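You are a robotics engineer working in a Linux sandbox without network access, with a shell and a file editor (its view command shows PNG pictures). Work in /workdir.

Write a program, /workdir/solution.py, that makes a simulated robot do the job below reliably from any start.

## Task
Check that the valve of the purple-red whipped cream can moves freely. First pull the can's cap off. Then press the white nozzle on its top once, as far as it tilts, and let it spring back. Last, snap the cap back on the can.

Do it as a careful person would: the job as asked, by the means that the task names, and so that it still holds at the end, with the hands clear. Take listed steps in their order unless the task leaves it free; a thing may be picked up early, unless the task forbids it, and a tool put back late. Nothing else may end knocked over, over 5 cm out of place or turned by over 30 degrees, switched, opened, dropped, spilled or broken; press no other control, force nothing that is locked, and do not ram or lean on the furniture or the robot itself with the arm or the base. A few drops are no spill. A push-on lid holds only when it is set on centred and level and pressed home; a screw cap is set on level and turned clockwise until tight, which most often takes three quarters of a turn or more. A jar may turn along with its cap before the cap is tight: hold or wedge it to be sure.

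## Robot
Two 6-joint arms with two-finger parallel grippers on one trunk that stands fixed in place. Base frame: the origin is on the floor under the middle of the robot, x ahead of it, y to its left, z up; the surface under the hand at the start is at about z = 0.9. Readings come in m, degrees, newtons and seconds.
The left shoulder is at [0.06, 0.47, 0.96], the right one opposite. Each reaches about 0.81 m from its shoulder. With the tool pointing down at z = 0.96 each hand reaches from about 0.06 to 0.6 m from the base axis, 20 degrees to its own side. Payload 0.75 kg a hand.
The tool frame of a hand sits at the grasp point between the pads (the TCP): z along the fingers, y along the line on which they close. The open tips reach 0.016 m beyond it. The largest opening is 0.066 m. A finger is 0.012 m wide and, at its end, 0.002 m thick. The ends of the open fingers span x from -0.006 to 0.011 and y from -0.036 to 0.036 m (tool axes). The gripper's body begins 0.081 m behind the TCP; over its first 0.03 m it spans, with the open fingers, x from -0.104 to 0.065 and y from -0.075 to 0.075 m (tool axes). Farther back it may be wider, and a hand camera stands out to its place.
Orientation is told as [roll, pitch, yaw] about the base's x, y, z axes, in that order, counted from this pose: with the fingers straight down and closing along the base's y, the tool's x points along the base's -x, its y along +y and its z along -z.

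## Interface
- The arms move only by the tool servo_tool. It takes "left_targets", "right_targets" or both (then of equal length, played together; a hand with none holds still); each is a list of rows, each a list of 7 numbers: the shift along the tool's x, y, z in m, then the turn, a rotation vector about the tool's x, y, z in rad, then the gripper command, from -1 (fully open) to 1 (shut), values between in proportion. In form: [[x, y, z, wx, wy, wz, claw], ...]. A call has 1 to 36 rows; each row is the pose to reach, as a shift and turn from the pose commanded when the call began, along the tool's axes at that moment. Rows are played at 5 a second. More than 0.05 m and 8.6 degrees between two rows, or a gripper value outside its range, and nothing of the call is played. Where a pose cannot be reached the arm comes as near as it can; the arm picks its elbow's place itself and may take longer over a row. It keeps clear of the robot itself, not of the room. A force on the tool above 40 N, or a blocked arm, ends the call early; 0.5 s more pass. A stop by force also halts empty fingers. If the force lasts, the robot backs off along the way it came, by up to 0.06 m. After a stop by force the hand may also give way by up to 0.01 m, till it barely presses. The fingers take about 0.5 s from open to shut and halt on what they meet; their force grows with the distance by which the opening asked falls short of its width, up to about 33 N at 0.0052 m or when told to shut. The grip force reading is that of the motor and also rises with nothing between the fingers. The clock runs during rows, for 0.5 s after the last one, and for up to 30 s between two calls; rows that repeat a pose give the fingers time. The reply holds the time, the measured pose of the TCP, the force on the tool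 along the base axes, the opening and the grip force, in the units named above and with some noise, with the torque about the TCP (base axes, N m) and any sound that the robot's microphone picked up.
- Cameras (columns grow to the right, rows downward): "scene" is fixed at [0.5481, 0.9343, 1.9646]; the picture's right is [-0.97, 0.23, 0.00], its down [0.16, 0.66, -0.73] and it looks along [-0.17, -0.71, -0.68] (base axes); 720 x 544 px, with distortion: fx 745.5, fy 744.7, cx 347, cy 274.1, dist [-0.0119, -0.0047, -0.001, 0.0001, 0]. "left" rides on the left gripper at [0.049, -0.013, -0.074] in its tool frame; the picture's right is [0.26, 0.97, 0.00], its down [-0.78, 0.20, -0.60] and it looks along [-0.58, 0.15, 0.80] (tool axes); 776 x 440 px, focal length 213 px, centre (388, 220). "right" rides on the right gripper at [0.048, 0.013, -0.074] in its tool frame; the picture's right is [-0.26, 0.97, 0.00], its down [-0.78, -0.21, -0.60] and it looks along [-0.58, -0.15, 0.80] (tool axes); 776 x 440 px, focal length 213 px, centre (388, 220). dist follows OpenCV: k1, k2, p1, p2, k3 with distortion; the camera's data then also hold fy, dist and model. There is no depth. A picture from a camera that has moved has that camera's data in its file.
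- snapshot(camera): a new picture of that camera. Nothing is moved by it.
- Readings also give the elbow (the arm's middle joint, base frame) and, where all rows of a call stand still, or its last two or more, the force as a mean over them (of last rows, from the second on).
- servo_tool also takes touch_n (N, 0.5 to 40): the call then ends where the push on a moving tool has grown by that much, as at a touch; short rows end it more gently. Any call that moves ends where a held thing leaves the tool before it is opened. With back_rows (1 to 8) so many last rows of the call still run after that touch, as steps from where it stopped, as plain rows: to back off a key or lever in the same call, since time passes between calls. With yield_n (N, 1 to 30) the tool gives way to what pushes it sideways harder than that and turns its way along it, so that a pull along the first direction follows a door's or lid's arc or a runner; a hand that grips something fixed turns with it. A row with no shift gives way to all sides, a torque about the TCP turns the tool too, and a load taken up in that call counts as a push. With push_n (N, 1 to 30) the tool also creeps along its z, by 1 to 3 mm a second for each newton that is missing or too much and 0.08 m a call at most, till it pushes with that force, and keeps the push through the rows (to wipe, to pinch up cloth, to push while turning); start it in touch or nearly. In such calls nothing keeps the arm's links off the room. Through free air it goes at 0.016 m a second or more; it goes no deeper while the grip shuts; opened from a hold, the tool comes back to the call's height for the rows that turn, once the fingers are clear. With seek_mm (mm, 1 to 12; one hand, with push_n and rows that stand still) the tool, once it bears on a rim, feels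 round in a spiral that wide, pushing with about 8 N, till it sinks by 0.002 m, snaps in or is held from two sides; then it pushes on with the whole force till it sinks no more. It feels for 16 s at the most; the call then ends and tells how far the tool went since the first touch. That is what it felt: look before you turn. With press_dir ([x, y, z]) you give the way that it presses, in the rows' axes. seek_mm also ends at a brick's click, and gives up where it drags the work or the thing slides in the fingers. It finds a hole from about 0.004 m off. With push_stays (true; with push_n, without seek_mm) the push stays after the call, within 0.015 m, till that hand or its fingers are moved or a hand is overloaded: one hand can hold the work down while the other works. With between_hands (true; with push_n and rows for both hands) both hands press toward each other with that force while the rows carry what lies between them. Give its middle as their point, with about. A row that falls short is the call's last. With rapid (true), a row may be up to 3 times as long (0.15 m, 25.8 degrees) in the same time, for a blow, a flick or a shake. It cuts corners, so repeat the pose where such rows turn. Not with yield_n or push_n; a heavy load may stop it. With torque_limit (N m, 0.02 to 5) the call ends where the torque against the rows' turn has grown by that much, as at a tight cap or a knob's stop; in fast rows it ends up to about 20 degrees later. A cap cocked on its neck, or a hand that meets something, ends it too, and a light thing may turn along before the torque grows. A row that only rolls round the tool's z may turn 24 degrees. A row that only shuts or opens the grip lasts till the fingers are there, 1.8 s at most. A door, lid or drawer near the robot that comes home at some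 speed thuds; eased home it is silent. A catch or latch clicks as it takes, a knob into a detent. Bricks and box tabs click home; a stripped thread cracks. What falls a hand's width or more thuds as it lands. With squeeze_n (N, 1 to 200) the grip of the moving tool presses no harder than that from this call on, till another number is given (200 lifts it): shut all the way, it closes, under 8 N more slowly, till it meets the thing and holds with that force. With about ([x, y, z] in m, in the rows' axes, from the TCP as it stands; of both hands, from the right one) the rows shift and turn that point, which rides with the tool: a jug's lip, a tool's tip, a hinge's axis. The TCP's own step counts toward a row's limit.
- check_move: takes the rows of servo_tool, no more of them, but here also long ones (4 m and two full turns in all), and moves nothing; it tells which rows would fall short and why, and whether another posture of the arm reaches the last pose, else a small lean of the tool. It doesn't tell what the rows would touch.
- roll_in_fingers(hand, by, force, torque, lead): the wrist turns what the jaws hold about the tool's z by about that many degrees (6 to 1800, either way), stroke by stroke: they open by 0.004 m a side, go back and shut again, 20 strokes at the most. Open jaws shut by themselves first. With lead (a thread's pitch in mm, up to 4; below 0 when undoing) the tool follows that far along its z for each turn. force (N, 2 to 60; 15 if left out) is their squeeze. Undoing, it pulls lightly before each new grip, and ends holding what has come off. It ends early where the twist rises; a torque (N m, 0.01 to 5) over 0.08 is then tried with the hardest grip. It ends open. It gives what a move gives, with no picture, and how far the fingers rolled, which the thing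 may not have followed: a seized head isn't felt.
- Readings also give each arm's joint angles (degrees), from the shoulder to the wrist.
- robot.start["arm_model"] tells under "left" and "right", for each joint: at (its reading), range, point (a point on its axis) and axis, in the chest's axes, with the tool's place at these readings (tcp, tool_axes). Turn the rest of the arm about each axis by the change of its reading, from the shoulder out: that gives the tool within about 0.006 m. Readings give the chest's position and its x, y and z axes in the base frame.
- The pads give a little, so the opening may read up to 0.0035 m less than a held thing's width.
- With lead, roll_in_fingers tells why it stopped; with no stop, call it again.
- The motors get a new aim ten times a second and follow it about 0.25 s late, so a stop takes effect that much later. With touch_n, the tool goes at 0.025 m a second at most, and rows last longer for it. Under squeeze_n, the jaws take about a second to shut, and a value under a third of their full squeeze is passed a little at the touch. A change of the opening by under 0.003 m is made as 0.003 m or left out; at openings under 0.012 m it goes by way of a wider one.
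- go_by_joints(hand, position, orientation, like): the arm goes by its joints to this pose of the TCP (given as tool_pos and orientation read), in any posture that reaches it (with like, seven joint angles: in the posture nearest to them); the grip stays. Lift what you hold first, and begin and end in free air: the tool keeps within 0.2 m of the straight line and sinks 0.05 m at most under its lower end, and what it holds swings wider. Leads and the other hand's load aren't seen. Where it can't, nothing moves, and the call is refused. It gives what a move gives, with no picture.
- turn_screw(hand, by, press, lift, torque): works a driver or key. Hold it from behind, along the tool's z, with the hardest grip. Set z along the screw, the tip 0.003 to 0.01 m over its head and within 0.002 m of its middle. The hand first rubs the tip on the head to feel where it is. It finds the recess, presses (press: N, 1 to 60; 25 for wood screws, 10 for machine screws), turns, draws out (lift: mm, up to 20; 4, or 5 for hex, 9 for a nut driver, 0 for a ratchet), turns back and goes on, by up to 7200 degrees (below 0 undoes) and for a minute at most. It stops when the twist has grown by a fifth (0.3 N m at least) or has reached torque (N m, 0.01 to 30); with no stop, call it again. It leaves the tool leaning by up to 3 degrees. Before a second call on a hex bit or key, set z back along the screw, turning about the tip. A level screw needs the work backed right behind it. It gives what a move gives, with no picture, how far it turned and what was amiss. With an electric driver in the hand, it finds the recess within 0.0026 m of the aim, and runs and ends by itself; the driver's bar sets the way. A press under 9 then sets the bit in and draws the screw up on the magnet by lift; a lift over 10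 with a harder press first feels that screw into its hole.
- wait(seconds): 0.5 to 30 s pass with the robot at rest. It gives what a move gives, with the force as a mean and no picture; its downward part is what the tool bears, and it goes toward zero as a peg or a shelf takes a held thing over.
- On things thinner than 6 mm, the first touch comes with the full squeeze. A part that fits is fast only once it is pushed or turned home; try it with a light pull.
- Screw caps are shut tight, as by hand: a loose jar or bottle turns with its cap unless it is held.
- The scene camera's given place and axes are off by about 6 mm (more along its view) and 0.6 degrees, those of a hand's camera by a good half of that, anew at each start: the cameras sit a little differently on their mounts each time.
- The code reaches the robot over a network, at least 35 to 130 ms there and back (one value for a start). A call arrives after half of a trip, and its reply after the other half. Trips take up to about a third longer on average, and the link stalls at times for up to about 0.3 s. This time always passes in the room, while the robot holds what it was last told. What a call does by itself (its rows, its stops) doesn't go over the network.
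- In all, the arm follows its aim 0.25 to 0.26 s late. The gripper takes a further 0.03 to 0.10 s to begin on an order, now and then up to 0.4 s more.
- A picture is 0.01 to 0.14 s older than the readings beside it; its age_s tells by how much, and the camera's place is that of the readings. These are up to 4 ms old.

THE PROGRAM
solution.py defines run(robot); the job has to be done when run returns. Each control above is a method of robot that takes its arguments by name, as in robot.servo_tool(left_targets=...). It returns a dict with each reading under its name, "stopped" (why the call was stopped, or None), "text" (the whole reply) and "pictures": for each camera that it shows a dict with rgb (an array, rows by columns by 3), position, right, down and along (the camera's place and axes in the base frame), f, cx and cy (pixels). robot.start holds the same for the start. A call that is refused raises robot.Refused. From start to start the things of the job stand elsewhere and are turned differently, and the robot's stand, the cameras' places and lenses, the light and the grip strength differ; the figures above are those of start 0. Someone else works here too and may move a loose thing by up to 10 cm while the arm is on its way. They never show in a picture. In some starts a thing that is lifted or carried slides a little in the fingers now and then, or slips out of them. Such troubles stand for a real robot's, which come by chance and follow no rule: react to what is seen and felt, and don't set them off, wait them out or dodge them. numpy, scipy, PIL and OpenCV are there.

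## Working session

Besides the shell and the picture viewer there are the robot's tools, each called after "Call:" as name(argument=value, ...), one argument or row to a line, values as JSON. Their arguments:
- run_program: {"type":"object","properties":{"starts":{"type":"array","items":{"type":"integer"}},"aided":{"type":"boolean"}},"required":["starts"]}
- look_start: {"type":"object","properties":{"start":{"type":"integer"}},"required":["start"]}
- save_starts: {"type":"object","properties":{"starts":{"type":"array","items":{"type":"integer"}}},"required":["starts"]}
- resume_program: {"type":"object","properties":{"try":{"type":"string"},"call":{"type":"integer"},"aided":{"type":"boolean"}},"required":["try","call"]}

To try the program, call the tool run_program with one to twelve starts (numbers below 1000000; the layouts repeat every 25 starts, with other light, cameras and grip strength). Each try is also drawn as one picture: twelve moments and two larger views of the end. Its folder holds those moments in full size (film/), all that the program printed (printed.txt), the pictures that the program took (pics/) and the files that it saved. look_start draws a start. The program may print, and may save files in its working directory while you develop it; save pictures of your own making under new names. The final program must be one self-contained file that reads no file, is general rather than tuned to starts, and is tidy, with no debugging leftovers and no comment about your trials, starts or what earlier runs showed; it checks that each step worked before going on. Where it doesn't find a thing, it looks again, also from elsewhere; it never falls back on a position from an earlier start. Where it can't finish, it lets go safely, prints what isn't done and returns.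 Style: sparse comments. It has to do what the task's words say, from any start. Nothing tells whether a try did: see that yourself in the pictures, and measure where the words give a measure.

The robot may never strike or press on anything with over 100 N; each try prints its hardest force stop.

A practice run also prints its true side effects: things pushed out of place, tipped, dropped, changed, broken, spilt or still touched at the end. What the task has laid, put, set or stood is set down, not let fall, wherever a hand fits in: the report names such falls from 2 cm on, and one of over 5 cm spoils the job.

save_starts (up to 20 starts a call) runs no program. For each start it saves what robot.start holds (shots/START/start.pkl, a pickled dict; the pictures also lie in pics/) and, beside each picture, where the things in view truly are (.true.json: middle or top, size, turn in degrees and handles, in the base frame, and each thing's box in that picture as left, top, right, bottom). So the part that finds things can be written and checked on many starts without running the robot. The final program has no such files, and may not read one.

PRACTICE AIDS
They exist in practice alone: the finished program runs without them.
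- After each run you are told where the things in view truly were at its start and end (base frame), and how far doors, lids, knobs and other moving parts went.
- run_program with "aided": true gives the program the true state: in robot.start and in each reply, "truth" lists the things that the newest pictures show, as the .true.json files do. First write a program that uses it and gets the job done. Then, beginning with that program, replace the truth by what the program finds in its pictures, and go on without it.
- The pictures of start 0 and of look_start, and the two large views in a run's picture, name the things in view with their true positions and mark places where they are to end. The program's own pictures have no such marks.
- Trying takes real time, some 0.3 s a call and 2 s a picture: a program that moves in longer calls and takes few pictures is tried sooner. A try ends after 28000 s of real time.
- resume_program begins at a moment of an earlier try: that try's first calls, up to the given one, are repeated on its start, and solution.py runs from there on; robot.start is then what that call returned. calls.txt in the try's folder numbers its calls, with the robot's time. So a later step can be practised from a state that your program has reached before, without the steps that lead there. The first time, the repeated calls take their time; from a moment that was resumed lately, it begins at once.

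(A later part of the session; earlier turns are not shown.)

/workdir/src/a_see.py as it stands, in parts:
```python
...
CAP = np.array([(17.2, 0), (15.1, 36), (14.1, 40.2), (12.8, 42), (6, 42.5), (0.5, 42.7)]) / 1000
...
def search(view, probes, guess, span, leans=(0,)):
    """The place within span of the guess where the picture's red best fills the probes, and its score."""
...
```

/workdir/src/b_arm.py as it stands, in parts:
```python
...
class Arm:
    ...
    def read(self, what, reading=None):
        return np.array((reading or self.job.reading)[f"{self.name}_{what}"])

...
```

```bash
cd /workdir && cat src/b_arm.py
```

```text
def into(pose, place):
    return Place((place.seat - pose[0]) @ pose[1], place.axis @ pose[1])


def out_of(pose, place):
    return Place(pose[0] + pose[1] @ place.seat, pose[1] @ place.axis)


class Arm:
    """One arm: its kinematics, its friction, and what its camera has seen of the can."""

    JOINTS = [0, 1, 3, 4, 5, 6]
    SLACK = np.radians([0.3, 1.8, 0.65, 0.4, 0.4, 0.4])
    STILL = np.radians([0.04, 0.06, 0.06, 0.2, 0.15, 0.2])
    ZERO_SPREAD = np.radians([1.5, 0.7, 1.2, 3.5, 3.5, 3.5])
    STIFFNESS = np.array([160, 220, 360, 150, 170, 150])

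    def __init__(self, job, name):
        self.job, self.name = job, name
        start = job.robot.start
        model, chest = start["arm_model"][name], np.array(start["chest axes"])
        self.home, self.limits = np.radians(model["at"])[self.JOINTS], np.radians(model["range"])[self.JOINTS].T
        self.points = np.array(model["point"])[self.JOINTS] @ chest + start["chest position"]
        self.hinges = unit(np.array(model["axis"])[self.JOINTS] @ chest)
        self.tcp = np.array(model["tcp"]) @ chest + start["chest position"]
        self.tool = Rotation.from_matrix((np.array(model["tool_axes"]) @ chest).T).as_matrix()
        self.zero, self.mount, self.looks = np.zeros(6), np.zeros(3), []
        self.lag, self.way, self.slack = np.zeros(6), np.ones(6), self.SLACK
        self.aim, self.claw = self.joints(), -1.0
        self.can = self.azimuth = self.dip = None

    def read(self, what, reading=None):
        return np.array((reading or self.job.reading)[f"{self.name}_{what}"])

    def read_pose(self, reading=None):
        turn = Rotation.from_euler("xyz", self.read("orientation", reading), degrees=True)
        return self.read("tool_pos", reading), turn.as_matrix() @ HAND_DOWN

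    def joints(self):
        coarse = np.radians(self.read("joint angles"))[self.JOINTS]
        fine = self.solve(*self.read_pose(), coarse - self.zero)
        return coarse if fine is None else fine + self.zero

    def pose(self):
        return self.forward(self.joints())[:2]

    def forward(self, joints):
        """The hand's true position, rotation and Jacobian at these joint readings."""
        turn, shift, points, hinges = np.eye(3), np.zeros(3), [], []
        steps = Rotation.from_rotvec(self.hinges * (joints + self.zero - self.home)[:, None]).as_matrix()
        for hinge, point, step in zip(self.hinges, self.points, steps):
            points.append(turn @ point + shift)
            hinges.append(turn @ hinge)
            shift, turn = shift + turn @ (point - step @ point), turn @ step
        position = turn @ self.tcp + shift
        return position, turn @ self.tool, np.hstack([np.cross(hinges, position - np.array(points)), hinges]).T

    def solve(self, position, rotation, joints):
        for _ in range(30):
            at, turned, jacobian = self.forward(joints)
            error = np.r_[position - at, Rotation.from_matrix(rotation @ turned.T).as_rotvec()]
            if np.abs(error).max() < 2e-5:
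                return joints
            step = np.linalg.solve(jacobian.T @ jacobian + 1e-5 * np.eye(6), jacobian.T @ error)
            joints = np.clip(joints + step * min(1, 0.4 / np.abs(step).max()), *self.limits)
        return None

    def reach(self, position, rotation, joints):
        joints = self.solve(position, rotation, joints)
        if joints is None:
            raise Trouble(f"the {self.name} hand can't reach that far")
        return joints

    def posture(self, position, rotation, wrist):
        """A first guess at the joints for a pose, with the elbow up and the wrist bent down (1) or up (-1)."""
        waist = bearing(position - 0.2 * rotation[:, 2] - self.points[0]) * self.hinges[0, 2]
        return np.radians([waist, 0, 110, 0, 35 * wrist, 0])

    def go(self, aim):
        before, (position, rotation, _) = self.joints(), self.forward(aim - self.zero)
        self.job.call("go_by_joints", hand=self.name, position=position.tolist(),
                      orientation=Rotation.from_matrix(rotation @ HAND_DOWN).as_euler("xyz", degrees=True).tolist(),
                      like=np.insert(np.degrees(aim), 2, 0).tolist())
        if self.job.reading["stopped"]:
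            raise Stopped(f"the {self.name} hand met something")
        reached = self.joints()
        self.aim, self.lag, self.way = aim, aim - reached, np.where(reached < before, -1, 1)

    def travel(self, position, rotation, wrist):
        aim = self.reach(position, rotation, self.posture(position, rotation, wrist))
        try:
            self.go(aim)
        except self.job.robot.Refused:
            self.go(0.75 * aim + 0.25 * self.joints())
            self.go(aim)

    def rows(self, aims):
        origin, axes, _ = self.forward(self.aim - self.zero)
        rows = []
        for aim in aims:
            position, rotation, _ = self.forward(aim - self.zero)
            turn = Rotation.from_matrix(axes.T @ rotation).as_rotvec()
            rows.append([*((position - origin) @ axes).tolist(), *turn.tolist(), self.claw])
        return rows

    def play(self, aims):
        return self.job.play({self: aims})

    def ramp(self, aim, pace=0.015):
        stretch = np.abs(self.forward(aim)[2] @ (aim - self.aim))
        count = int(np.ceil(max(np.linalg.norm(stretch[:3]) / pace, np.linalg.norm(stretch[3:]) / 0.1, 1)))
        return list(np.linspace(self.aim, aim, count + 1)[1:])

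    def grip(self, claw):
        self.relax()
        self.claw = claw
        self.play([self.aim] * 4)
        return self.read("opening")

    def follow(self, path):
        """Lead the joints along a path through free air, taking up the slack of each one that turns round."""
        way, aims, led = self.way, [], np.zeros(6, bool)
        for last, joints in zip(path, path[1:]):
            going = np.abs(joints - last) * len(path) > 2 * self.STILL
            way, led = np.where(going, np.sign(joints - last), way), led | going
            lag = self.lag + (way - self.way) * self.slack / 2
            aims = aims or self.ramp(np.where(led, last + lag, self.aim), 0.025)
            aims.append(np.where(led, joints + lag, self.aim))
        if not self.play(aims + aims[-1:]):
            raise Stopped(f"the {self.name} hand was stopped")
        reached = self.joints()
        stuck = np.abs(reached - path[0]) < 0.2 * np.abs(path[-1] - path[0])
        lag = np.where(led, self.aim - reached + stuck * way * 0.05 * self.SLACK, self.lag)
        slack = np.clip((self.slack + np.abs(lag - self.lag)) / 2, 0.3 * self.SLACK, 2 * self.SLACK)
        self.lag, self.way, self.slack = lag, way, np.where(way == self.way, self.slack, slack)

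    def move(self, position, rotation, pace=0.012, trims=0):
        origin, axes = self.pose()
        turn = Rotation.from_matrix(axes.T @ rotation).as_rotvec()
        count = max(np.linalg.norm(position - origin) / pace, np.linalg.norm(turn) / 0.08)
        path = [self.joints()]
        if np.linalg.norm(position - origin) > 0.005 or np.linalg.norm(turn) > 0.015:
            for part in np.linspace(0, 1, min(int(count), 27) + 2)[1:]:
                step = Rotation.from_rotvec(turn * part).as_matrix()
                path.append(self.reach(origin + (position - origin) * part, axes @ step, path[-1]))
            self.follow(path)
        for _ in range(trims):
            miss, joints = position - self.pose()[0], self.joints()
            step = np.r_[0.8 * np.linalg.solve(self.forward(joints)[2][:3, :3], miss), 0, 0, 0]
            if np.linalg.norm(miss) > 0.0008 and (np.abs(step) > self.STILL).any():
                self.follow([joints, joints + step])

    def resting(self, joints):
        """The aim at which the motors neither push nor pull at these joint angles."""
        return joints + self.lag - self.way * self.slack / 2

    def leaning(self, joints, force, driving=True):
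        """The aim so far past these joint angles that the hand, held there, pushes with about this force."""
        bend = force @ self.forward(joints)[2][:3] / self.STIFFNESS
        return self.resting(joints) + bend + driving * np.clip(bend, -self.slack / 2, self.slack / 2)

    def relax(self):
        self.job.ease({self: self.resting(self.joints())})

    def view(self, picture=None):
        view = View(picture or self.job.picture(self.name))
        camera = Place(view.eye + self.mount @ view.axes, view.axes)
        (read_position, read_rotation), (position, rotation) = self.read_pose(), self.pose()
        view.eye = position + (camera.seat - read_position) @ read_rotation @ rotation.T
        view.axes = view.axes @ read_rotation @ rotation.T
        return view

    def calibrate(self):
        """Fit the joints' zero errors so that all looks show the free can upright, on the counter and in one place."""
        def misfit(zero):
            places = [out_of(self.forward(joints + zero - self.zero), seen) for joints, seen in self.looks]
            seats, axes = np.array(places).transpose(1, 0, 2)
            jumps = 4 * np.arctan(np.diff(seats, axis=0) / 0.008)
            return np.r_[zero / self.ZERO_SPREAD, axes[:, :2].ravel() / 0.02, jumps.ravel(),
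                         (seats[:, 2] - COUNTER - SEAT) / 0.008]

        seen = into(self.pose(), self.can)
        self.looks.append((self.joints(), seen))
        self.zero = least_squares(misfit, self.zero, x_scale=self.ZERO_SPREAD).x
        self.can = out_of(self.pose(), seen)

    def beside(self, back, height):
        """The pose with the pads that far short of the can's axis and that high over the cap's seat."""
        level = swing(UP, self.can.axis)
        rotation = level @ pointing(self.azimuth, self.dip)
        return self.can.seat + level @ (height * UP - back * heading(self.azimuth)) - rotation @ PAD, rotation

    def glance(self, shape, span):
        place = locate(self.view(), shape, self.can, span)
        self.can = place or self.can
        return place is not None

    def track(self, shape, span=0.015):
        if not self.glance(shape, span):
            raise Trouble("the can isn't where it was")

    def close_in(self, back, height, free):
        """Come up to the can's axis in steps, looking after each."""
        for back in (back, 0, 0, 0, 0):
            self.move(*self.beside(back, height), trims=0 if back else 2)
            self.track(CAPPED_CAN)
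            if free:
                self.calibrate()
            miss = np.abs((self.beside(0, height)[0] - self.pose()[0]) @ self.pose()[1])
            if (miss < [0.002, 0.0012, 0.003]).all():
                return
        if (miss > [0.005, 0.003, 0.006]).any():
            raise Trouble("the hand doesn't settle at the can")

    def back_off(self):
        """Open the hand, bring it up to where the can is slim, and draw it back."""
        if self.claw > 0:
            self.grip(-1)
        position, rotation = self.pose()
        position[2] = max(position[2], self.can.seat[2] + NECK)
        self.move(position, rotation, pace=0.008)
        ahead = (self.can.seat - position) @ heading(self.azimuth)
        self.move(position - max(0.13 - ahead, 0) * heading(self.azimuth), rotation)
```

```bash
cd /workdir && cat src/c_job.py && cat dev/x1.py dev/harness.py
```

```text
Stance = namedtuple("Stance", "cost azimuth dip")
Plan = namedtuple("Plan", "cost holder opener take shift hold pull press side turn")

NECK = 0.006
HOLD = -0.0375
CARRY = -0.05
CAP_GRIP = 0.011
NOZZLE = 0.03
OVER_NOZZLE = 0.055
NOZZLE_RADIUS = 0.0065
# The finger's back faces this many degrees to the side of where the hand points.
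FINGER_BACK = 80


def stances(arm, seat, poses, dips, wrist, spread):
    """For each way to face the can, the arm's best stance through these poses."""
    found = {}
    radial = bearing(seat - arm.points[0])
    for offset, dip in product(range(-spread, spread + 1, 8), dips):
        cost = (1.4 * offset / spread) ** 2 + ((dip - dips[0]) / 25) ** 2
        for back, height in poses:
            pose = seat + height * UP - back * heading(radial + offset), pointing(radial + offset, dip)
            joints = arm.solve(*pose, arm.posture(*pose, wrist))
            if joints is None:
                break
            _, _, elbow, forearm, bend, _ = np.degrees(joints)
            if not (33 < elbow < 158 and abs(forearm) < 75 and bend * wrist > 14):
                break
            cost += (max(70 - elbow, 0) / 20) ** 2 + (max(28 - bend * wrist, 0) / 10) ** 2
        else:
            stance = Stance(cost, radial + offset, dip)
            found[offset] = min(found.get(offset, stance), stance)
    return found.values()


def plans(holder, opener, seat, turn, shifts):
    """Ways for a finger's back to press the nozzle the way that it tilts; with shifts, the holder moves the can first."""
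    def crowding(a, b):
        return (max(98 - abs(a.azimuth - b.azimuth), 0) / 8) ** 2

    takes = stances(holder, seat, [(0.1, NECK), (0, NECK), (0, HOLD)], (0, -10), -1, 32)
    for shift in shifts or [np.zeros(3)]:
        pulls = stances(opener, seat + shift, [(0, CAP_GRIP), (0, 0.065)], (34, 42, 26), 1, 24)
        presses = stances(opener, seat + shift, [(0, NOZZLE), (0, 0.065)], (38, 48, 28), 1, 40)
        for take in takes if pulls else ():
            holds = [take]
            if shifts:
                holds = stances(holder, seat + shift, [(0, CARRY)], [take.dip], -1, 32)
            for hold in holds:
                pull = min(pulls, key=lambda pull: pull.cost + crowding(hold, pull))
                twist = hold.azimuth - take.azimuth
                cost = (take.cost + hold.cost) / 2 + pull.cost + crowding(hold, pull) + (twist / 30) ** 2
                for press, side in product(presses, (1, -1)):
                    askew = wrap(turn + twist - press.azimuth - side * FINGER_BACK)
                    total = cost + press.cost + crowding(hold, press) + (askew / 16) ** 2 + 15 * np.linalg.norm(shift)
                    yield Plan(total, holder, opener, take, shifts and shift, hold, pull, press, side, turn + twist)


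def make_plan(arms, seat, turn, nearest):
    """The easiest plan. The can is moved only if that helps much, and to no smaller x than nearest."""
    def best(shifts):
        found = (plan for pair in permutations(arms) for plan in plans(*pair, seat, turn, shifts))
        return min(found, key=lambda plan: plan.cost, default=None)

    plan = best(None)
    if plan is None or plan.cost > 5:
        inward = max(nearest, min(seat[0], 0.46)) - seat[0]
        sideways = [y for y in np.arange(-0.16, 0.17, 0.04) if abs(seat[1] + y) < max(0.1, abs(seat[1]) + 0.01)]
        moving = best([np.array([min(inward, 0), y, 0]) for y in sideways])
        if moving and (plan is None or moving.cost + 3.5 < plan.cost):
            plan = moving
    if plan is None:
        raise Trouble("the can is out of reach")
    return plan


class Job:
    STEPS = ("pull the cap off", "press the nozzle", "snap the cap back on")

    def __init__(self, robot):
        self.robot, self.reading = robot, robot.start
        self.failures = (Trouble, robot.Refused)
        self.arms = [Arm(self, name) for name in ("left", "right")]
        self.plan = self.holder = self.opener = None
        self.anchor = self.origin = self.nearest = self.cap = None
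        self.opened = self.pressed = self.closed = False

    def call(self, name, **arguments):
        self.reading = getattr(self.robot, name)(**arguments)
        if self.reading["stopped"]:
            for arm in self.arms:
                arm.aim = arm.resting(arm.joints())

    def heard(self, sound):
        return any(line.startswith("heard") and sound in line for line in self.reading["text"].splitlines())

    def picture(self, camera):
        return self.robot.snapshot(camera=camera)["pictures"][camera]

    def play(self, aims):
        """Send each arm's motors through its joint aims; False if the robot stopped them early."""
        self.call("servo_tool", **{f"{arm.name}_targets": arm.rows(path) for arm, path in aims.items()})
        if not self.reading["stopped"]:
            for arm, path in aims.items():
                arm.aim = path[-1]
        return not self.reading["stopped"]

    def ease(self, aims):
        count = max(len(arm.ramp(aim)) for arm, aim in aims.items())
        return self.play({arm: [*np.linspace(arm.aim, aim, count + 1)[1:], aim, aim] for arm, aim in aims.items()})

    def strain(self, joints, force, brace):
        """The opener pushes with a force from these joint angles, while the holder braces the can with another."""
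        return self.ease({self.opener: self.opener.leaning(joints, force),
                          self.holder: self.holder.leaning(self.anchor, brace, driving=False)})

    def spot_can(self):
        """Roughly where the can stands: by the scene camera, or else by the hands' cameras turned this way and that."""
        middle = Place(np.array([0.5, 0, COUNTER + SEAT]), UP)
        rough, score = search(View(self.picture("scene")), CAPPED_CAN.probes, middle, (0.35, 0.45, 0))
        for angle, arm in product((50, 25, 75), self.arms):
            if score > 0.45:
                return rough
            azimuth = -angle * np.sign(arm.points[0, 1])
            arm.travel(arm.points[0] + 0.33 * heading(azimuth) + 0.22 * UP, pointing(azimuth, 52), 1)
            rough, score = search(arm.view(), CAPPED_CAN.probes, middle, (0.35, 0.45, 0.025), (-4, 0, 4))
        raise Trouble("the can is nowhere to be seen")

    def survey(self):
        """Look at the can from close by with both hands; gives its seat and its turn."""
        rough = self.spot_can()
        self.nearest = min(self.nearest or np.inf, rough.seat[0] - 0.03)
        for arm in self.arms:
            arm.can, arm.azimuth, arm.dip, arm.looks = rough, bearing(rough.seat - arm.points[0]), 46, []
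            arm.travel(*arm.beside(0.16, 0.06), 1)
        sightings = []
        for arm in self.arms:
            picture = self.picture(arm.name)
            shots = self.robot.start["pictures"][arm.name], self.robot.start
            arm.mount = mount_error([(View(p), *arm.read_pose(r), 0.066) for p, r in (shots, (picture, self.reading))])
            place = locate(arm.view(picture), CAPPED_CAN, rough, (0.13, 0.13, 0.05), (-9, -4.5, 0, 4.5, 9))
            if place is None:
                raise Trouble("the can isn't where it was")
            arm.can = place
            arm.calibrate()
            sightings.append((arm.view(picture), arm.can))
        seat = np.mean([place.seat for _, place in sightings], 0)
        scene = View(self.picture("scene"))
        place = locate(scene, CAPPED_CAN, Place(seat, UP), (0.06, 0.06, 0.012), lean=0.003)
        return seat, label_turn(sightings + [(scene, place)] * (place is not None))

    def take_can(self):
        plan = self.plan = make_plan(self.arms, *self.survey(), self.nearest)
        holder, opener = self.holder, self.opener = plan.holder, plan.opener
        _, holder.azimuth, holder.dip = plan.take
        _, opener.azimuth, opener.dip = plan.pull
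        moving, surveyed = plan.shift is not None, opener.can.seat
        position, rotation = opener.beside(0.1, CAP_GRIP + 0.015)
        opener.travel(position + (plan.shift if moving else 0), rotation, 1)
        holder.travel(*holder.beside(0.1, NECK), -1)
        for arm in (opener, holder):
            arm.track(CAPPED_CAN, 0.037)
            arm.calibrate()
        holder.close_in(0.045, NECK, free=True)
        opener.track(CAPPED_CAN, 0.025)
        if np.linalg.norm(opener.can.seat - surveyed) > 0.022:
            raise Trouble("the can has been moved")
        holder.move(*holder.beside(0, CARRY if moving else HOLD), pace=0.006, trims=1)
        self.grip_can()
        if moving:
            position, rotation = self.origin = holder.pose()
            twist = Rotation.from_euler("z", plan.hold.azimuth - plan.take.azimuth, degrees=True).as_matrix()
            self.carry(position + plan.shift, twist @ rotation)
        self.anchor = holder.joints()
        self.ease({holder: holder.leaning(self.anchor, -16 * UP, driving=False)})

    def grip_can(self):
        if self.holder.grip(1) < 0.057:
            raise Trouble("the can isn't between the fingers")

    def carry(self, goal, turned):
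        """Carry the can just clear of the counter till the holder has this pose, gripping anew if it slips."""
        holder = self.holder
        start = holder.pose()
        try:
            for _ in range(4):
                position, rotation = holder.pose()
                try:
                    holder.move(position + 0.02 * UP, rotation, pace=0.006, trims=1)
                    holder.move(goal + 0.014 * UP, turned, pace=0.008, trims=1)
                    return holder.move(goal - 0.004 * UP, turned, pace=0.004)
                except Stopped:
                    holder.grip(-1)
                    position, rotation = holder.pose()
                    holder.move(np.r_[position[:2], goal[2]], rotation, pace=0.005, trims=1)
                    self.grip_can()
            raise Trouble("the can keeps slipping")
        finally:
            position, rotation = holder.pose()
            holder.azimuth += wrap(bearing(rotation[:, 2]) - bearing(start[1][:, 2]))
            for arm in self.arms:
                arm.can = Place(arm.can.seat + (position - start[0]) * [1, 1, 0], arm.can.axis)

    def let_go(self):
        """Take both hands away, with the can back where it was taken from."""
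        if self.opener:
            self.opener.back_off()
            if self.origin:
                origin, self.origin = self.origin, None
                self.holder.relax()
                self.carry(*origin)
            self.holder.back_off()
        self.holder = self.opener = self.anchor = self.cap = None

    def tug(self):
        """Pull ever harder; True once the cap has come off."""
        opener = self.opener
        joints, width = opener.joints(), opener.read("opening")
        start = opener.pose()[0] - self.holder.pose()[0]
        for force in (8, 12, 16, 20, 24, 28):
            stopped = not self.strain(joints, force * opener.can.axis, -max(force + 2, 16) * UP)
            risen = (opener.pose()[0] - self.holder.pose()[0] - start)[2]
            slid = width - opener.read("opening") > 0.0015
            if self.heard("pop") or (risen > 0.015 and not slid):
                return True
            if stopped or slid:
                break
        return False

    def pull_cap(self):
        opener = self.opener
        opener.track(CAPPED_CAN, 0.025)
        for back in (0.04, 0, 0):
            opener.close_in(back, CAP_GRIP, free=False)
            if not 0.029 < opener.grip(1) < 0.039:
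                raise Trouble("the cap isn't between the fingers")
            opener.track(CAPPED_CAN, 0.007)
            cap = into(opener.pose(), opener.can)
            if self.tug():
                self.cap, self.opened = cap, True
                return
            opener.grip(-1)
        raise Trouble("the cap doesn't come off")

    def check_cap(self):
        """See that the cap is still in the fingers, and how it sits there now."""
        opener = self.opener
        if opener.read("opening") < 0.02:
            self.cap = None
            raise Dropped("the cap has slipped out of the fingers")
        place = locate(opener.view(), LONE_CAP, out_of(opener.pose(), self.cap), 0.019, lean=0.1)
        if place is not None:
            self.cap = into(opener.pose(), place)
        print("   CAP", self.cap.seat * 1000, np.degrees(self.cap.axis), opener.read("opening"))

    def cap_pose(self, height):
        """The pose that holds the cap level, that high over its seat."""
        can, rotation = self.opener.can, self.opener.beside(0, 0)[1]
        rotation = swing(rotation @ self.cap.axis, can.axis) @ rotation
        return can.seat + height * can.axis - rotation @ self.cap.seat, rotation

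    def cap_miss(self):
        return out_of(self.opener.pose(), self.cap).seat - self.opener.can.seat

    def raise_cap(self):
        """Go straight up till the cap and the fingers can pass over the nozzle."""
        opener = self.opener
        for _ in range(3):
            position, rotation = opener.pose()
            short = OVER_NOZZLE - min(self.cap_miss()[2], (position - opener.can.seat)[2] - 0.012)
            if short < 0.006:
                return
            opener.move(position + short * UP, rotation)
            self.check_cap()

    def nozzle_pose(self, gap, height=NOZZLE):
        """The pose with the finger's back that far from the nozzle."""
        can, plan = self.opener.can, self.plan
        level = swing(UP, can.axis)
        rotation = level @ pointing(plan.press.azimuth, plan.press.dip, -plan.side * 18)
        way = level @ heading(plan.press.azimuth + plan.side * FINGER_BACK)
        finger = FINGERTIP + [0, plan.side * (self.opener.read("opening") / 2 + 0.0076), -0.015]
        return can.seat + height * can.axis - (NOZZLE_RADIUS + gap) * way - rotation @ finger, rotation

    def tilt_nozzle(self):
        """Push ever harder, with the holder pushing back, till the nozzle is past its click and at its stop.

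        Gives how far the finger went past where the nozzle stood.
        """
        opener, holder = self.opener, self.holder
        way, anchor = heading(self.plan.turn), holder.forward(self.anchor)[0]
        off = opener.pose()[0] - self.nozzle_pose(0)[0]
        line, steer, steady, enough = (off - way * (off @ way)) * [1, 1, 0], np.zeros(3), np.zeros(3), 30
        for force in range(2, 32, 2):
            push = force * (way - 0.2 * UP) + steer
            brace = (steady - 0.9 * push) * [1, 1, 0]
            brace = brace * min(1, 30 / np.linalg.norm(brace)) - 16 * UP
            touch, rotation = self.nozzle_pose(0)
            joints = opener.reach(touch + line + way * (off @ way), rotation, opener.joints())
            stopped = not self.strain(joints, push, brace)
            if self.heard("click") and not self.pressed:
                self.pressed, enough = True, 1.75 * force + 2
            seen = opener.glance(OPEN_CAN, 0.007)
            off = opener.pose()[0] - self.nozzle_pose(0)[0]
            print("   PUSH", force, np.array([off @ way, (off - line) @ np.cross(UP, way), off @ opener.can.axis]) * 1000, steer, holder.read("wrist_force"), (anchor - holder.pose()[0]) * 1000)
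            if stopped or force >= enough or off @ way > 0.018 or np.linalg.norm(opener.read("wrist_force")) > 36.5:
                break
            limit = 2 + 0.3 * force
            steer = np.clip(steer - 700 * seen * (off - line - way * (off @ way)), -limit, limit)
            steady += 1500 * (anchor - holder.pose()[0])
        self.strain(opener.reach(*self.nozzle_pose(0.002), opener.joints()), -2 * way, -16 * UP)
        return off @ way

    def press_nozzle(self):
        opener = self.opener
        self.raise_cap()
        opener.move(*self.nozzle_pose(0.016, OVER_NOZZLE + 0.012))
        opener.move(*self.nozzle_pose(0.016, NOZZLE + 0.003))
        opener.track(OPEN_CAN, 0.025)
        opener.move(*self.nozzle_pose(0.007), trims=1)
        opener.track(OPEN_CAN)
        opener.move(*self.nozzle_pose(0.002), trims=1)
        self.tilt_nozzle()
        opener.move(*self.nozzle_pose(0.012))
        opener.glance(OPEN_CAN, 0.015)
        if not self.pressed:
            raise Trouble("the nozzle doesn't give")

    def snap_cap(self):
        opener = self.opener
        self.raise_cap()
        opener.move(*self.cap_pose(OVER_NOZZLE), trims=1)
        self.check_cap()
        for height in (0.02, 0.005, 0.003, 0.003, 0.003):
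            width = opener.read("opening")
            opener.move(*self.cap_pose(height), pace=0.008, trims=2 if height < 0.01 else 0)
            if abs(opener.read("opening") - width) > 0.0004:
                self.check_cap()
            opener.track(OPEN_CAN, 0.012)
            print("   MISS", self.cap_miss() * 1000)
            if height < 0.01 and np.linalg.norm(self.cap_miss()[:2]) < 0.001:
                break
        for force in (3, 8, 13, 18, 23, 28):
            stopped = not self.strain(opener.joints(), -force * opener.can.axis, -10 * UP)
            self.closed = self.heard("snap")
            opener.glance(OPEN_CAN, 0.007)
            print("   MISS", self.cap_miss() * 1000)
            if self.closed or stopped:
                break
        if not self.closed:
            raise Trouble("the cap doesn't snap on")

    def attempt(self, step, done, tries, between=None):
        for left in reversed(range(tries)):
            try:
                step()
            except self.failures as trouble:
                print("   NOTE", step.__name__, repr(trouble))
                if isinstance(trouble, Dropped) or not (left or done()):
                    raise
            if done():
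                return
            if between:
                between()

    def uncap(self):
        self.take_can()
        self.pull_cap()

    def work(self):
        self.attempt(self.uncap, lambda: self.opened, 6, self.let_go)
        self.attempt(self.press_nozzle, lambda: self.pressed, 3)
        self.attempt(self.snap_cap, lambda: self.closed, 4)
        self.let_go()
def body(robot): Job(robot).work()
def run(robot): dev_run(robot, body)


# ---------------------------------------------------------------- development harness
import pickle, os, sys, time, traceback
np.set_printoptions(precision=1, suppress=True, linewidth=220)
LOCS = []; SPY = []
class Spy:
    def __init__(s, robot, replay=None):
        s.r = robot; s.Refused = robot.Refused; s.n = 0; s.truth = {}; s.old = []; s.log = []
        s.start = robot.start
        if replay:
            old = pickle.load(open(f'/workdir/runs/{replay[0]}/spy.pkl', 'rb'))
            s.start = old[0]; s.old = old[1:replay[1] + 1]
        s.log.append(s.start); s.note(s.start); s.last = s.start
    def note(s, o):
        for t in o.get('truth', []) or []: s.truth[t['name']] = t
    def tline(s):
        T = s.truth; out = ''
        for n in ('whipped cream can', 'can cap'):
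            if n in T: out += f" {n[-3:]}={(np.array(T[n]['centre']) * 1000).round().astype(int)}/{T[n].get('tilt')}/{T[n].get('yaw')}"
        if 'cream nozzle' in T: out += f" noz={T['cream nozzle']['now']},{T.get('valve stem', {}).get('now')}"
        return out
    def __getattr__(s, name):
        def call(**k):
            o = s.old.pop(0) if s.old else getattr(s.r, name)(**k)
            s.n += 1; s.log.append(o); s.note(o)
            who = '/'.join(f.name for f in traceback.extract_stack()[:-1] if f.name not in ('call', 'play', 'ease', 'strain', 'follow', 'move1', 'go', 'run', '<module>', 'picture', 'view'))
            who = '/'.join(who.split('/')[-2:])
            if name != 'snapshot':
                s.last = o
                h = k.get('hand') or [x[:-8] for x in k if x.endswith('_targets')][0]
                heard = [l for l in o['text'].split('\n') if l.startswith('heard')]
                print(f"#{s.n} {who} {h[0]} t={o['clock']} p={np.array(o[h + '_tool_pos']) * 1000} F={np.array(o[h + '_wrist_force']).round().astype(int)} op={o[h + '_opening'] * 1000:.1f}{s.tline()} {heard or ''} {o['stopped'] or ''} {' '.join(l for l in o['text'].splitlines() if 'out of reach' in l)}")
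            else: print(f"#{s.n} {who} snap {k['camera']}")
            return o
        return call
    def dump(s):
        pickle.dump(s.log, open('spy.pkl', 'wb')); pickle.dump(LOCS, open('locs.pkl', 'wb'))
def spy_on():
    g = globals(); fit0, search0, plan0, mount0, move0, loc0 = fit, search, make_plan, mount_error, Arm.move, locate; Q = []
    def fit1(*a, **k):
        o = fit0(*a, **k); Q.append(o[1]); return o
    def search1(*a, **k):
        o = search0(*a, **k); Q.append(o[1]); return o
    def loc1(view, shape, guess, *a, **k):
        Q.clear(); p = loc0(view, shape, guess, *a, **k)
        LOCS.append((SPY[0].n, view.eye, shape.edges.__name__, tuple(guess), a, k, p and tuple(p)))
        print(f'     loc {shape.edges.__name__[:-6]}', (np.array(Q) * 100).round().astype(int), p and f'seat={p.seat * 1000} lean={np.degrees(p.axis[:2])} moved={(p.seat - guess.seat) * 1000}'); return p
    def plan1(arms, seat, turn, *a):
        p = plan0(arms, seat, turn, *a); print(f'     PLAN turn={turn:.0f} holder={p.holder.name} cost={p.cost:.1f} side={p.side} shift={p.shift is not None and p.shift * 1000} askew={wrap(p.turn - p.press.azimuth - p.side * FINGER_BACK):.0f}', *(np.array(s) for s in (p.take, p.hold, p.pull, p.press))); return p
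    def mount1(shots):
        m = mount0(shots); print('     mount', m * 1000); return m
    def move1(s, p, R, *a, **k):
        move0(s, p, R, *a, **k); pm, Rm = s.pose()
        print(f'     move miss={(pm - p) * 1000} {np.degrees(Rotation.from_matrix(Rm @ R.T).magnitude()):.1f}deg q={np.degrees(s.joints()).round().astype(int)}')
    cal0 = Arm.calibrate
    def cal1(s):
        cal0(s); print(f'     zero {s.name[0]}', np.degrees(s.zero), f'seat={s.can.seat * 1000} lean={np.degrees(s.can.axis[:2])}')
    Arm.calibrate = cal1
    g.update(locate=loc1, fit=fit1, search=search1, make_plan=plan1, mount_error=mount1); Arm.move = move1
def dev_run(robot, body, replay=None):
    out = sys.stdout; sys.stdout = open('log.txt', 'w'); spy = Spy(robot, replay); SPY[:] = [spy]; spy_on()
    try: body(spy)
    except Exception: traceback.print_exc(file=sys.stdout)
    spy.dump(); sys.stdout.close(); sys.stdout = out
```

```bash
cd /workdir && cat dev/lg.sh; echo ------; grep -n "snap_cap\|MISS\|NOTE\|CAP\|strain" runs/023_start19/log.txt | sed -n 1,200p | cut -c1-230 | tail -110
```

```text
#!/bin/bash
# usage: lg.sh run [from-call] [width]
sed -n "/^#${2:-1} /,\$p" /workdir/runs/$1/log.txt | grep -v " snap \|^  File\|^    [a-z~^]\|Traceback\|^ *~*^\|^$" | sed 's/\[ */[/g; s/  */ /g; s/\.0 / /g; s/\. / /g; s/ t=[0-9.]* / /' | cut -c1-${3:-190}
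------
147:   MISS [ 1.2 -1.9 22.8]
148:#77 snap_cap/move l t=78.2 p=[ 417.7    3.6 1087. ] F=[ 1 -2  7] op=33.8 can=[421   2 984]/0/32.0 cap=[ 423    1 1093]/4/23.0 noz=0.0,-0.0   
149:#78 snap_cap/move l t=79.4 p=[ 417.1    4.5 1086.7] F=[ 14 -18   6] op=33.8 can=[421   2 984]/0/32.0 cap=[ 422    2 1092]/4/23.0 noz=0.0,-0.0   
150:#79 snap_cap/move l t=80.5 p=[ 416.5    2.7 1090.2] F=[ 3 -3 -5] op=33.8 can=[421   2 984]/0/32.0 cap=[ 421    0 1096]/5/23.0 noz=0.0,-0.0   
154:   MISS [ 0.5 -1.5  7.1]
155:#81 snap_cap/move l t=81.9 p=[ 414.2    2.8 1088.5] F=[  7 -12   0] op=33.8 can=[421   2 984]/0/32.0 cap=[ 419    0 1094]/4/23.0 noz=0.0,-0.0   
156:#82 snap_cap/move l t=83.1 p=[ 418.3    5.4 1085.3] F=[0 0 5] op=33.8 can=[421   2 984]/0/32.0 cap=[ 423    3 1091]/4/23.0 noz=0.0,0.0   
160:   MISS [1.8 1.3 2.4]
161:#84 snap_cap/move l t=84.5 p=[ 417.9    5.1 1084.2] F=[-3  6  0] op=33.8 can=[421   2 984]/0/32.0 cap=[ 423    2 1090]/4/24.0 noz=0.0,0.0   
162:#85 snap_cap/move l t=85.7 p=[ 416.     3.9 1084.3] F=[  9 -10   1] op=33.8 can=[421   2 984]/0/32.0 cap=[ 421    1 1090]/4/23.0 noz=0.0,0.0   
166:   MISS [-0.4 -0.   1.4]
167:#87 attempt/snap_cap l t=87.4 p=[ 416.     3.9 1084. ] F=[ 5 -5  8] op=33.8 can=[421   2 984]/0/32.0 cap=[ 421    1 1090]/4/23.0 noz=0.0,0.0   
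168:#88 snap_cap/glance snap left
170:   MISS [-0.4 -0.1  1.1]
171:#89 attempt/snap_cap l t=89.0 p=[ 416.6    3.7 1082.9] F=[ 2 -3 14] op=33.8 can=[421   2 984]/0/32.0 cap=[ 422    0 1089]/1/23.0 noz=0.0,0.0   
172:#90 snap_cap/glance snap left
174:   MISS [ 0.2 -0.3  0.1]
175:#91 attempt/snap_cap l t=90.5 p=[ 416.8    3.7 1082.6] F=[ 1 -1 18] op=33.8 can=[421   2 984]/0/31.0 cap=[ 422    0 1089]/1/22.0 noz=0.0,0.0   
176:#92 snap_cap/glance snap left
178:   MISS [ 0.4 -0.3 -0.1]
179:#93 attempt/snap_cap l t=91.9 p=[ 416.9    3.5 1082.5] F=[-1  3 20] op=33.8 can=[421   2 984]/0/31.0 cap=[ 422    0 1089]/1/22.0 noz=0.0,0.0   
180:#94 snap_cap/glance snap left
182:   MISS [ 0.6 -0.4 -0.3]
183:#95 attempt/snap_cap l t=93.3 p=[ 417.1    3.2 1082.4] F=[ 4 -4 32] op=33.8 can=[421   2 984]/0/31.0 cap=[ 422    0 1088]/1/22.0 noz=0.0,0.0   
184:#96 snap_cap/glance snap left
186:   MISS [ 0.7 -0.8 -0.4]
187:#97 attempt/snap_cap l t=94.7 p=[ 417.2    3.1 1082.3] F=[ 4 -5 36] op=33.8 can=[421   2 984]/0/31.0 cap=[ 422    0 1088]/1/22.0 noz=0.0,0.0   
188:#98 snap_cap/glance snap left
190:   MISS [ 0.8 -0.7 -0.4]
191:   NOTE snap_cap Trouble("the cap doesn't snap on")
196:   CAP [ 8.4 -0.  13.4] [-45.1  -0.9 -35.3] 0.0338
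197:#101 snap_cap/move l t=98.9 p=[ 417.1    4.2 1138.8] F=[ 11 -13   4] op=33.8 can=[421   2 984]/0/31.0 cap=[ 423    0 1145]/2/23.0 noz=0.0,-0.0   
198:#102 snap_cap/move l t=100.1 p=[ 415.5    3.3 1138.2] F=[ 13 -18   8] op=33.7 can=[421   2 984]/0/31.0 cap=[ 421    0 1144]/2/22.0 noz=0.0,-0.0   
200:#103 snap_cap/check_cap snap left
202:   CAP [ 8.4  0.  13.6] [-45.1  -0.8 -35.4] 0.0337
203:#104 snap_cap/move l t=102.3 p=[ 414.9    4.8 1102.7] F=[ 3 -4  7] op=33.7 can=[421   2 984]/0/31.0 cap=[ 420    1 1109]/2/22.0 noz=0.0,-0.0   
207:   MISS [-0.7 -0.2 20.2]
208:#106 snap_cap/move l t=103.9 p=[ 415.6    4.8 1088.3] F=[ 4 -2  7] op=33.7 can=[421   2 984]/0/31.0 cap=[ 421    1 1094]/2/22.0 noz=0.0,-0.0   
212:   MISS [ 0.2 -0.3  5.5]
213:#108 attempt/snap_cap l t=105.3 p=[ 415.9    5.7 1086.1] F=[ 1 -3  5] op=33.7 can=[421   2 984]/0/31.0 cap=[ 421    2 1092]/1/22.0 noz=0.0,-0.0   
214:#109 snap_cap/glance snap left
216:   MISS [0.6 0.7 3. ]
217:#110 attempt/snap_cap l t=106.9 p=[ 415.6    5.4 1082.7] F=[ 0  0 13] op=33.7 can=[421   2 984]/0/31.0 cap=[ 421    2 1089]/1/22.0 noz=0.0,-0.0   
218:#111 snap_cap/glance snap left
220:   MISS [-0.1  0.7 -0. ]
221:#112 attempt/snap_cap l t=108.3 p=[ 415.9    5.1 1082.4] F=[-3  5 16] op=33.8 can=[421   2 984]/0/31.0 cap=[ 421    1 1089]/1/22.0 noz=0.0,-0.0   
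222:#113 snap_cap/glance snap left
224:   MISS [ 0.2  0.5 -0.4]
225:#114 attempt/snap_cap l t=109.7 p=[ 416.     5.  1082.3] F=[-2  2 22] op=33.8 can=[421   2 984]/0/31.0 cap=[ 421    1 1089]/1/22.0 noz=0.0,-0.0   
226:#115 snap_cap/glance snap left
228:   MISS [ 0.3  0.6 -0.2]
229:#116 attempt/snap_cap l t=111.1 p=[ 416.     5.  1082.2] F=[ 6 -6 33] op=33.8 can=[421   2 984]/0/31.0 cap=[ 421    1 1089]/1/22.0 noz=0.0,-0.0   
230:#117 snap_cap/glance snap left
232:   MISS [ 0.3  0.5 -0.3]
233:#118 attempt/snap_cap l t=112.3 p=[ 416.1    4.9 1083.1] F=[-3  3 -2] op=33.7 can=[421   2 984]/0/31.0 cap=[ 421    1 1089]/1/22.0 noz=0.0,-0.0  stopped in row 2 (left hand): the force on the tool passed its limit at 40 N (the
234:#119 snap_cap/glance snap left
236:   MISS [ 0.2  0.1 -0.1]
237:   NOTE snap_cap Trouble("the cap doesn't snap on")
242:   CAP [ 8.  -0.3 13.3] [-45.6  -0.8 -34.6] 0.0337
243:#122 snap_cap/move l t=115.8 p=[ 416.4    3.7 1135.7] F=[ 11 -16   7] op=33.7 can=[421   2 984]/0/31.0 cap=[ 422    0 1142]/1/22.0 noz=0.0,0.0   
244:#123 snap_cap/move l t=117.0 p=[ 416.6    4.  1135.9] F=[ 7 -8 -2] op=33.7 can=[421   2 984]/0/31.0 cap=[ 422    0 1142]/1/22.0 noz=0.0,0.0   
246:#124 snap_cap/check_cap snap left
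248:   CAP [ 8.3  0.3 13. ] [-45.7  -1.2 -34.6] 0.0337
249:#125 snap_cap/move l t=119.2 p=[ 416.1    5.3 1105.7] F=[ 13 -17   6] op=33.7 can=[421   2 984]/0/31.0 cap=[ 422    2 1112]/2/22.0 noz=0.0,0.0   
253:   MISS [ 0.3  0.1 23.5]
254:#127 snap_cap/move l t=121.1 p=[ 415.8    5.2 1087.1] F=[ 3 -3  7] op=33.7 can=[421   2 984]/0/31.0 cap=[ 422    2 1093]/2/22.0 noz=0.0,-0.0   
258:   MISS [0.1 0.3 4.8]
259:#129 attempt/snap_cap l t=122.7 p=[ 414.8    6.4 1084.4] F=[-4  6 -2] op=33.7 can=[421   2 984]/0/31.0 cap=[ 421    3 1090]/1/22.0 noz=0.0,-0.0   
260:#130 snap_cap/glance snap left
262:   MISS [-0.8  1.7  2.2]
263:#131 attempt/snap_cap l t=124.3 p=[ 414.9    6.6 1082.8] F=[-1  0 10] op=33.7 can=[421   2 984]/0/31.0 cap=[ 420    3 1089]/1/22.0 noz=0.0,-0.0   
264:#132 snap_cap/glance snap left
266:   MISS [-0.1  1.6  0.4]
267:#133 attempt/snap_cap l t=125.7 p=[ 414.7    6.6 1082.7] F=[-3  1 13] op=33.7 can=[421   2 984]/0/32.0 cap=[ 420    3 1089]/1/22.0 noz=0.0,-0.0   
268:#134 snap_cap/glance snap left
270:   MISS [-0.3  1.8  0.2]
271:#135 attempt/snap_cap l t=127.1 p=[ 414.7    6.6 1082.6] F=[-2  3 16] op=33.8 can=[421   2 984]/0/32.0 cap=[ 420    3 1089]/1/22.0 noz=0.0,-0.0   
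272:#136 snap_cap/glance snap left
274:   MISS [-0.4  1.7  0.1]
275:#137 attempt/snap_cap l t=128.5 p=[ 414.8    6.5 1082.5] F=[ 4 -7 31] op=33.7 can=[421   2 984]/0/32.0 cap=[ 420    3 1089]/1/22.0 noz=0.0,-0.0   
276:#138 snap_cap/glance snap left
278:   MISS [-0.3  1.7  0. ]
279:#139 attempt/snap_cap l t=129.9 p=[ 414.9    6.4 1082.4] F=[-1  2 27] op=33.7 can=[421   2 984]/0/31.0 cap=[ 420    3 1089]/1/22.0 noz=0.0,-0.0   
280:#140 snap_cap/glance snap left
282:   MISS [-0.1  1.3 -0.1]
283:   NOTE snap_cap Trouble("the cap doesn't snap on")
288:   CAP [ 8.   0.1 13.8] [-45.6  -0.9 -34.6] 0.0337
289:#143 snap_cap/move l t=134.2 p=[ 413.2    5.9 1138.3] F=[ 13 -18   7] op=33.7 can=[421   2 984]/0/31.0 cap=[ 419    2 1144]/2/22.0 noz=0.0,-0.0   
290:#144 snap_cap/move l t=135.3 p=[ 415.5    5.4 1138.7] F=[-8  9 -4] op=33.7 can=[421   2 984]/0/31.0 cap=[ 421    2 1145]/2/22.0 noz=0.0,-0.0   
292:#145 snap_cap/check_cap snap left
294:   CAP [ 7.9  0.  13.4] [-45.8  -1.3 -34.4] 0.0337
295:#146 snap_cap/move l t=137.5 p=[ 415.9    5.4 1103.1] F=[ 2 -4  7] op=33.5 can=[421   2 984]/0/31.0 cap=[ 422    0 1108]/2/21.0 noz=0.0,-0.0   
299:   MISS [ 0.7 -0.2 21.1]
300:#148 snap_cap/move l t=139.4 p=[ 415.6    5.9 1086.6] F=[ 4 -3  8] op=33.5 can=[421   2 984]/0/31.0 cap=[ 422    1 1092]/2/21.0 noz=-0.0,-0.0   
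304:   MISS [0.2 0.2 4.3]
305:#150 attempt/snap_cap l t=140.8 p=[ 414.8    6.4 1084.3] F=[-2  3  0] op=33.5 can=[421   2 984]/0/31.0 cap=[ 421    2 1089]/3/21.0 noz=-0.0,-0.0   
306:#151 snap_cap/glance snap left
308:   MISS [-0.1  0.7  1.8]
309:#152 attempt/snap_cap l t=142.4 p=[ 414.7    6.3 1083.5] F=[-1  1 10] op=33.5 can=[421   2 984]/0/31.0 cap=[ 421    2 1089]/3/21.0 noz=-0.0,-0.0   
310:#153 snap_cap/glance snap left
312:   MISS [-0.2  0.7  1. ]
313:#154 attempt/snap_cap l t=143.8 p=[ 414.8    6.2 1083. ] F=[ 3 -4 21] op=33.5 can=[421   2 984]/0/31.0 cap=[ 421    2 1088]/3/21.0 noz=-0.0,-0.0   
314:#155 snap_cap/glance snap left
316:   MISS [-0.5  1.1  1.1]
317:#156 attempt/snap_cap l t=145.1 p=[ 415.     6.4 1082.6] F=[ 6 -8 28] op=33.5 can=[421   2 984]/0/31.0 cap=[ 421    2 1088]/3/21.0 noz=-0.0,-0.0   
318:#157 snap_cap/glance snap left
320:   MISS [-0.1  0.9  0.2]
321:#158 attempt/snap_cap l t=146.6 p=[ 414.8    6.2 1082.1] F=[ 1 -2 27] op=33.7 can=[421   2 984]/0/31.0 cap=[ 421    2 1088]/0/20.0 noz=-0.0,-0.0 ['heard: snap']  
322:#159 snap_cap/glance snap left
324:   MISS [-0.4  0.5 -0.1]
```

```bash
cd /workdir && tail -42 runs/023_start11/log.txt | cut -c1-230
```

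```text
     loc cap [93 89 89 89 89] seat=[ 365.9  -71.1 1119. ] lean=[12.   9.1] moved=[-0.2  0.5 -0. ]
   CAP [ 8.9  0.1 13.1] [-47.2  -0.5 -32.4] 0.0337
#70 snap_cap/move l t=77.1 p=[ 387.5  -20.8 1125.5] F=[ 11 -18   6] op=33.7 can=[385 -30 984]/0/55.0 cap=[ 387  -28 1142]/1/54.0 noz=-0.0,-0.0   
#71 snap_cap/move l t=78.4 p=[ 387.9  -22.  1127.3] F=[-5  9 -2] op=33.7 can=[385 -30 984]/0/55.0 cap=[ 387  -29 1144]/2/54.0 noz=-0.0,-0.0   
     move miss=[ 0.6  0.3 -0. ] 0.6deg q=[57 14 74 -2 38  2]
#72 snap_cap/check_cap snap left
     loc cap [91 90 90 90 90] seat=[ 389.3  -32.3 1120.4] lean=[0.3 0.3] moved=[-0.2 -0.6 -0. ]
   CAP [ 8.7 -0.4 13.5] [-47.1  -0.1 -32.7] 0.0337
#73 snap_cap/move l t=80.6 p=[ 386.3  -22.6 1093.2] F=[ 1 -1  6] op=33.7 can=[385 -30 984]/0/55.0 cap=[ 387  -29 1110]/1/54.0 noz=-0.0,-0.0   
     move miss=[-0.1 -1.   0.8] 0.6deg q=[57 14 80 -2 32  2]
#74 track/glance snap left
     loc body [65 96 96 96 96] seat=[ 386.8  -32.1 1064.5] lean=[ 0.6 -1. ] moved=[-1.2 -0.6 -0.9]
   MISS [ 1.4 -0.7 21.7]
#75 snap_cap/move l t=82.6 p=[ 386.6  -20.7 1077.6] F=[1 0 6] op=33.7 can=[385 -30 984]/0/55.0 cap=[ 387  -28 1094]/0/54.0 noz=-0.0,-0.0   
#76 snap_cap/move l t=83.8 p=[ 385.1  -22.5 1076.2] F=[ 2 -1  6] op=33.7 can=[385 -30 984]/0/55.0 cap=[ 385  -30 1093]/0/54.0 noz=-0.0,-0.0   
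     move miss=[ 0.2 -0.3 -0.5] 0.3deg q=[57 15 82 -3 31  3]
#77 track/glance snap left
     loc body [74 88 88 88 88] seat=[ 386.5  -32.1 1064.6] lean=[ 0.5 -0.9] moved=[-0.3 -0.   0.1]
   MISS [ 0.6 -0.4  4.4]
#78 attempt/snap_cap l t=85.3 p=[ 384.2  -21.9 1072.8] F=[ 2 -3  6] op=33.7 can=[385 -30 984]/0/55.0 cap=[ 385  -29 1089]/0/54.0 noz=-0.0,-0.0   
#79 snap_cap/glance snap left
     loc body [75 88 88 88 88] seat=[ 386.6  -32.1 1064.6] lean=[ 0.4 -0.9] moved=[ 0.1 -0.   0. ]
   MISS [-0.4  0.3  0.9]
#80 attempt/snap_cap l t=86.9 p=[ 384.5  -22.1 1072.3] F=[-2  2 11] op=33.7 can=[385 -30 984]/0/55.0 cap=[ 385  -30 1089]/0/54.0 noz=-0.0,-0.0   
#81 snap_cap/glance snap left
     loc body [75 87 87 87 87] seat=[ 386.9  -32.1 1064.7] lean=[ 0.3 -0.9] moved=[0.3 0.  0.1]
   MISS [-0.3  0.   0.3]
#82 attempt/snap_cap l t=88.3 p=[ 384.7  -21.9 1071.6] F=[ 4 -4 21] op=33.7 can=[385 -30 984]/0/55.0 cap=[ 385  -30 1088]/0/54.0 noz=-0.0,-0.0 ['heard: snap']  
#83 snap_cap/glance snap left
     loc body [75 85 85 85 85] seat=[ 387.1  -32.4 1064.6] lean=[ 0.4 -0.9] moved=[ 0.2 -0.3 -0.1]
   MISS [-0.3  0.5 -0.3]
#84 grip/relax l t=90.1 p=[ 384.7  -22.7 1072.5] F=[-1  2 -1] op=33.7 can=[385 -30 984]/0/55.0 cap=[ 385  -30 1089]/0/54.0 noz=-0.0,-0.0 ['heard: pop']  
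#85 back_off/grip l t=91.8 p=[ 384.5  -22.3 1072.2] F=[-4  6 -6] op=65.6 can=[385 -30 984]/0/55.0 cap=[ 385  -30 1089]/0/54.0 noz=-0.0,-0.0   
     move miss=[0. 0. 0.] 0.0deg q=[57 15 83 -3 30  3]
#86 back_off/move l t=95.0 p=[ 314.9   81.6 1078.9] F=[  7 -12   2] op=65.6 can=[385 -30 984]/0/55.0 cap=[ 385  -30 1089]/0/54.0 noz=-0.0,-0.0   
     move miss=[-0.8  0.8  6.5] 0.9deg q=[ 58  -9 112  -5  24   6]
#87 grip/relax r t=96.4 p=[ 389.4  -37.5 1023.6] F=[6 4 0] op=64.6 can=[385 -30 984]/0/55.0 cap=[ 385  -30 1089]/0/54.0 noz=-0.0,-0.0   
#88 back_off/grip r t=98.6 p=[ 389.2  -37.5 1023.9] F=[1 0 2] op=66.0 can=[385 -30 984]/0/55.0 cap=[ 385  -30 1089]/0/54.0 noz=-0.0,-0.0   
#89 back_off/move r t=100.8 p=[ 389.1  -37.6 1063.4] F=[  1   2 -11] op=66.0 can=[385 -30 984]/0/55.0 cap=[ 385  -30 1089]/0/54.0 noz=-0.0,-0.0   
     move miss=[-0.1  0.7 -2.5] 0.7deg q=[ 48   8 117 -21 -35  17]
#90 back_off/move r t=104.0 p=[ 331.  -147.8 1071. ] F=[ 9 11 -2] op=66.0 can=[385 -30 984]/0/55.0 cap=[ 385  -30 1089]/0/54.0 noz=-0.0,-0.0   
     move miss=[-0.6 -1.4  5.4] 0.6deg q=[ 41 -12 142 -28 -42  22]
```

```bash
cd /workdir && cat > dev/sn.py <<'E'
import sys,re,glob,numpy as np
for d in sorted(sum((glob.glob(f'runs/{r}_*') for r in sys.argv[1:]),[])):
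    L=open(d+'/log.txt').read().split('\n'); cap=None; out=[]; F=[]
    for l in L:
        if l.startswith('   CAP'):
            v=np.array(re.findall(r'-?\d+\.?\d*',l),float); cap=v
        if 'attempt/snap_cap' in l or 'snap_cap/seat' in l:
            f=np.array(re.findall(r'-?\d+',re.search(r'F=\[(.*?)\]',l).group(1)),int); F.append(int(f[2]))
            if 'heard: snap' in l:
                ax=cap[3:6]/np.linalg.norm(cap[3:6])
                out.append(f"corner={(np.array([9.5,0,16])-cap[:3])@ax:5.1f} pad={(np.array([2,0,7])-cap[:3])@ax:5.1f} op={cap[6]*1000:.1f} F={F}")
    pops=sum('pop' in l for l in L); clicks=sum('click' in l for l in L)
    print(d,out,'pops',pops,'clicks',clicks)
E
python3 dev/sn.py 020 022 023
```

```text
runs/020_start0 [] pops 1 clicks 0
runs/020_start1 [] pops 1 clicks 1
runs/020_start17 [] pops 1 clicks 1
runs/020_start2 [] pops 1 clicks 1
runs/020_start22 [] pops 1 clicks 0
runs/020_start3 [] pops 1 clicks 1
runs/020_start4 [] pops 1 clicks 1
runs/020_start5 [] pops 1 clicks 1
runs/022_start0 [] pops 1 clicks 1
runs/022_start1 [] pops 1 clicks 1
runs/022_start22 [] pops 1 clicks 1
runs/022_start3 [] pops 1 clicks 1
runs/023_start10 ['corner= -0.4 pad= 11.2 op=33.3 F=[4, 9, 15]'] pops 1 clicks 1
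runs/023_start11 ['corner= -2.1 pad=  9.2 op=33.7 F=[6, 11, 21]'] pops 2 clicks 1
runs/023_start12 ['corner=  1.0 pad= 12.3 op=33.5 F=[5, 8, 9, 24]'] pops 1 clicks 1
runs/023_start14 ['corner=  0.6 pad= 12.1 op=34.0 F=[-1, 16, 24]'] pops 1 clicks 1
runs/023_start16 ['corner=  1.3 pad= 12.9 op=33.6 F=[2, 18, 11]'] pops 1 clicks 1
runs/023_start18 ['corner=  0.1 pad= 11.7 op=34.8 F=[6, 16, 24]'] pops 1 clicks 1
runs/023_start19 ['corner= -2.8 pad=  8.6 op=33.7 F=[8, 14, 18, 20, 32, 36, 5, 13, 16, 22, 33, -2, -2, 10, 13, 16, 31, 27, 0, 10, 21, 28, 27]'] pops 1 clicks 1
runs/023_start20 ['corner= -2.1 pad=  9.1 op=34.8 F=[-2, 7, 20, 23]'] pops 1 clicks 1
runs/023_start6 ['corner= -1.3 pad= 10.2 op=34.5 F=[6, 15, 20]'] pops 1 clicks 1
runs/023_start7 [] pops 0 clicks 0
runs/023_start8 ['corner= -2.2 pad=  9.0 op=35.0 F=[9, 12, 16, 25]'] pops 1 clicks 1
runs/023_start9 ['corner=  1.0 pad= 12.6 op=33.3 F=[1, 15, 13]'] pops 1 clicks 1
```

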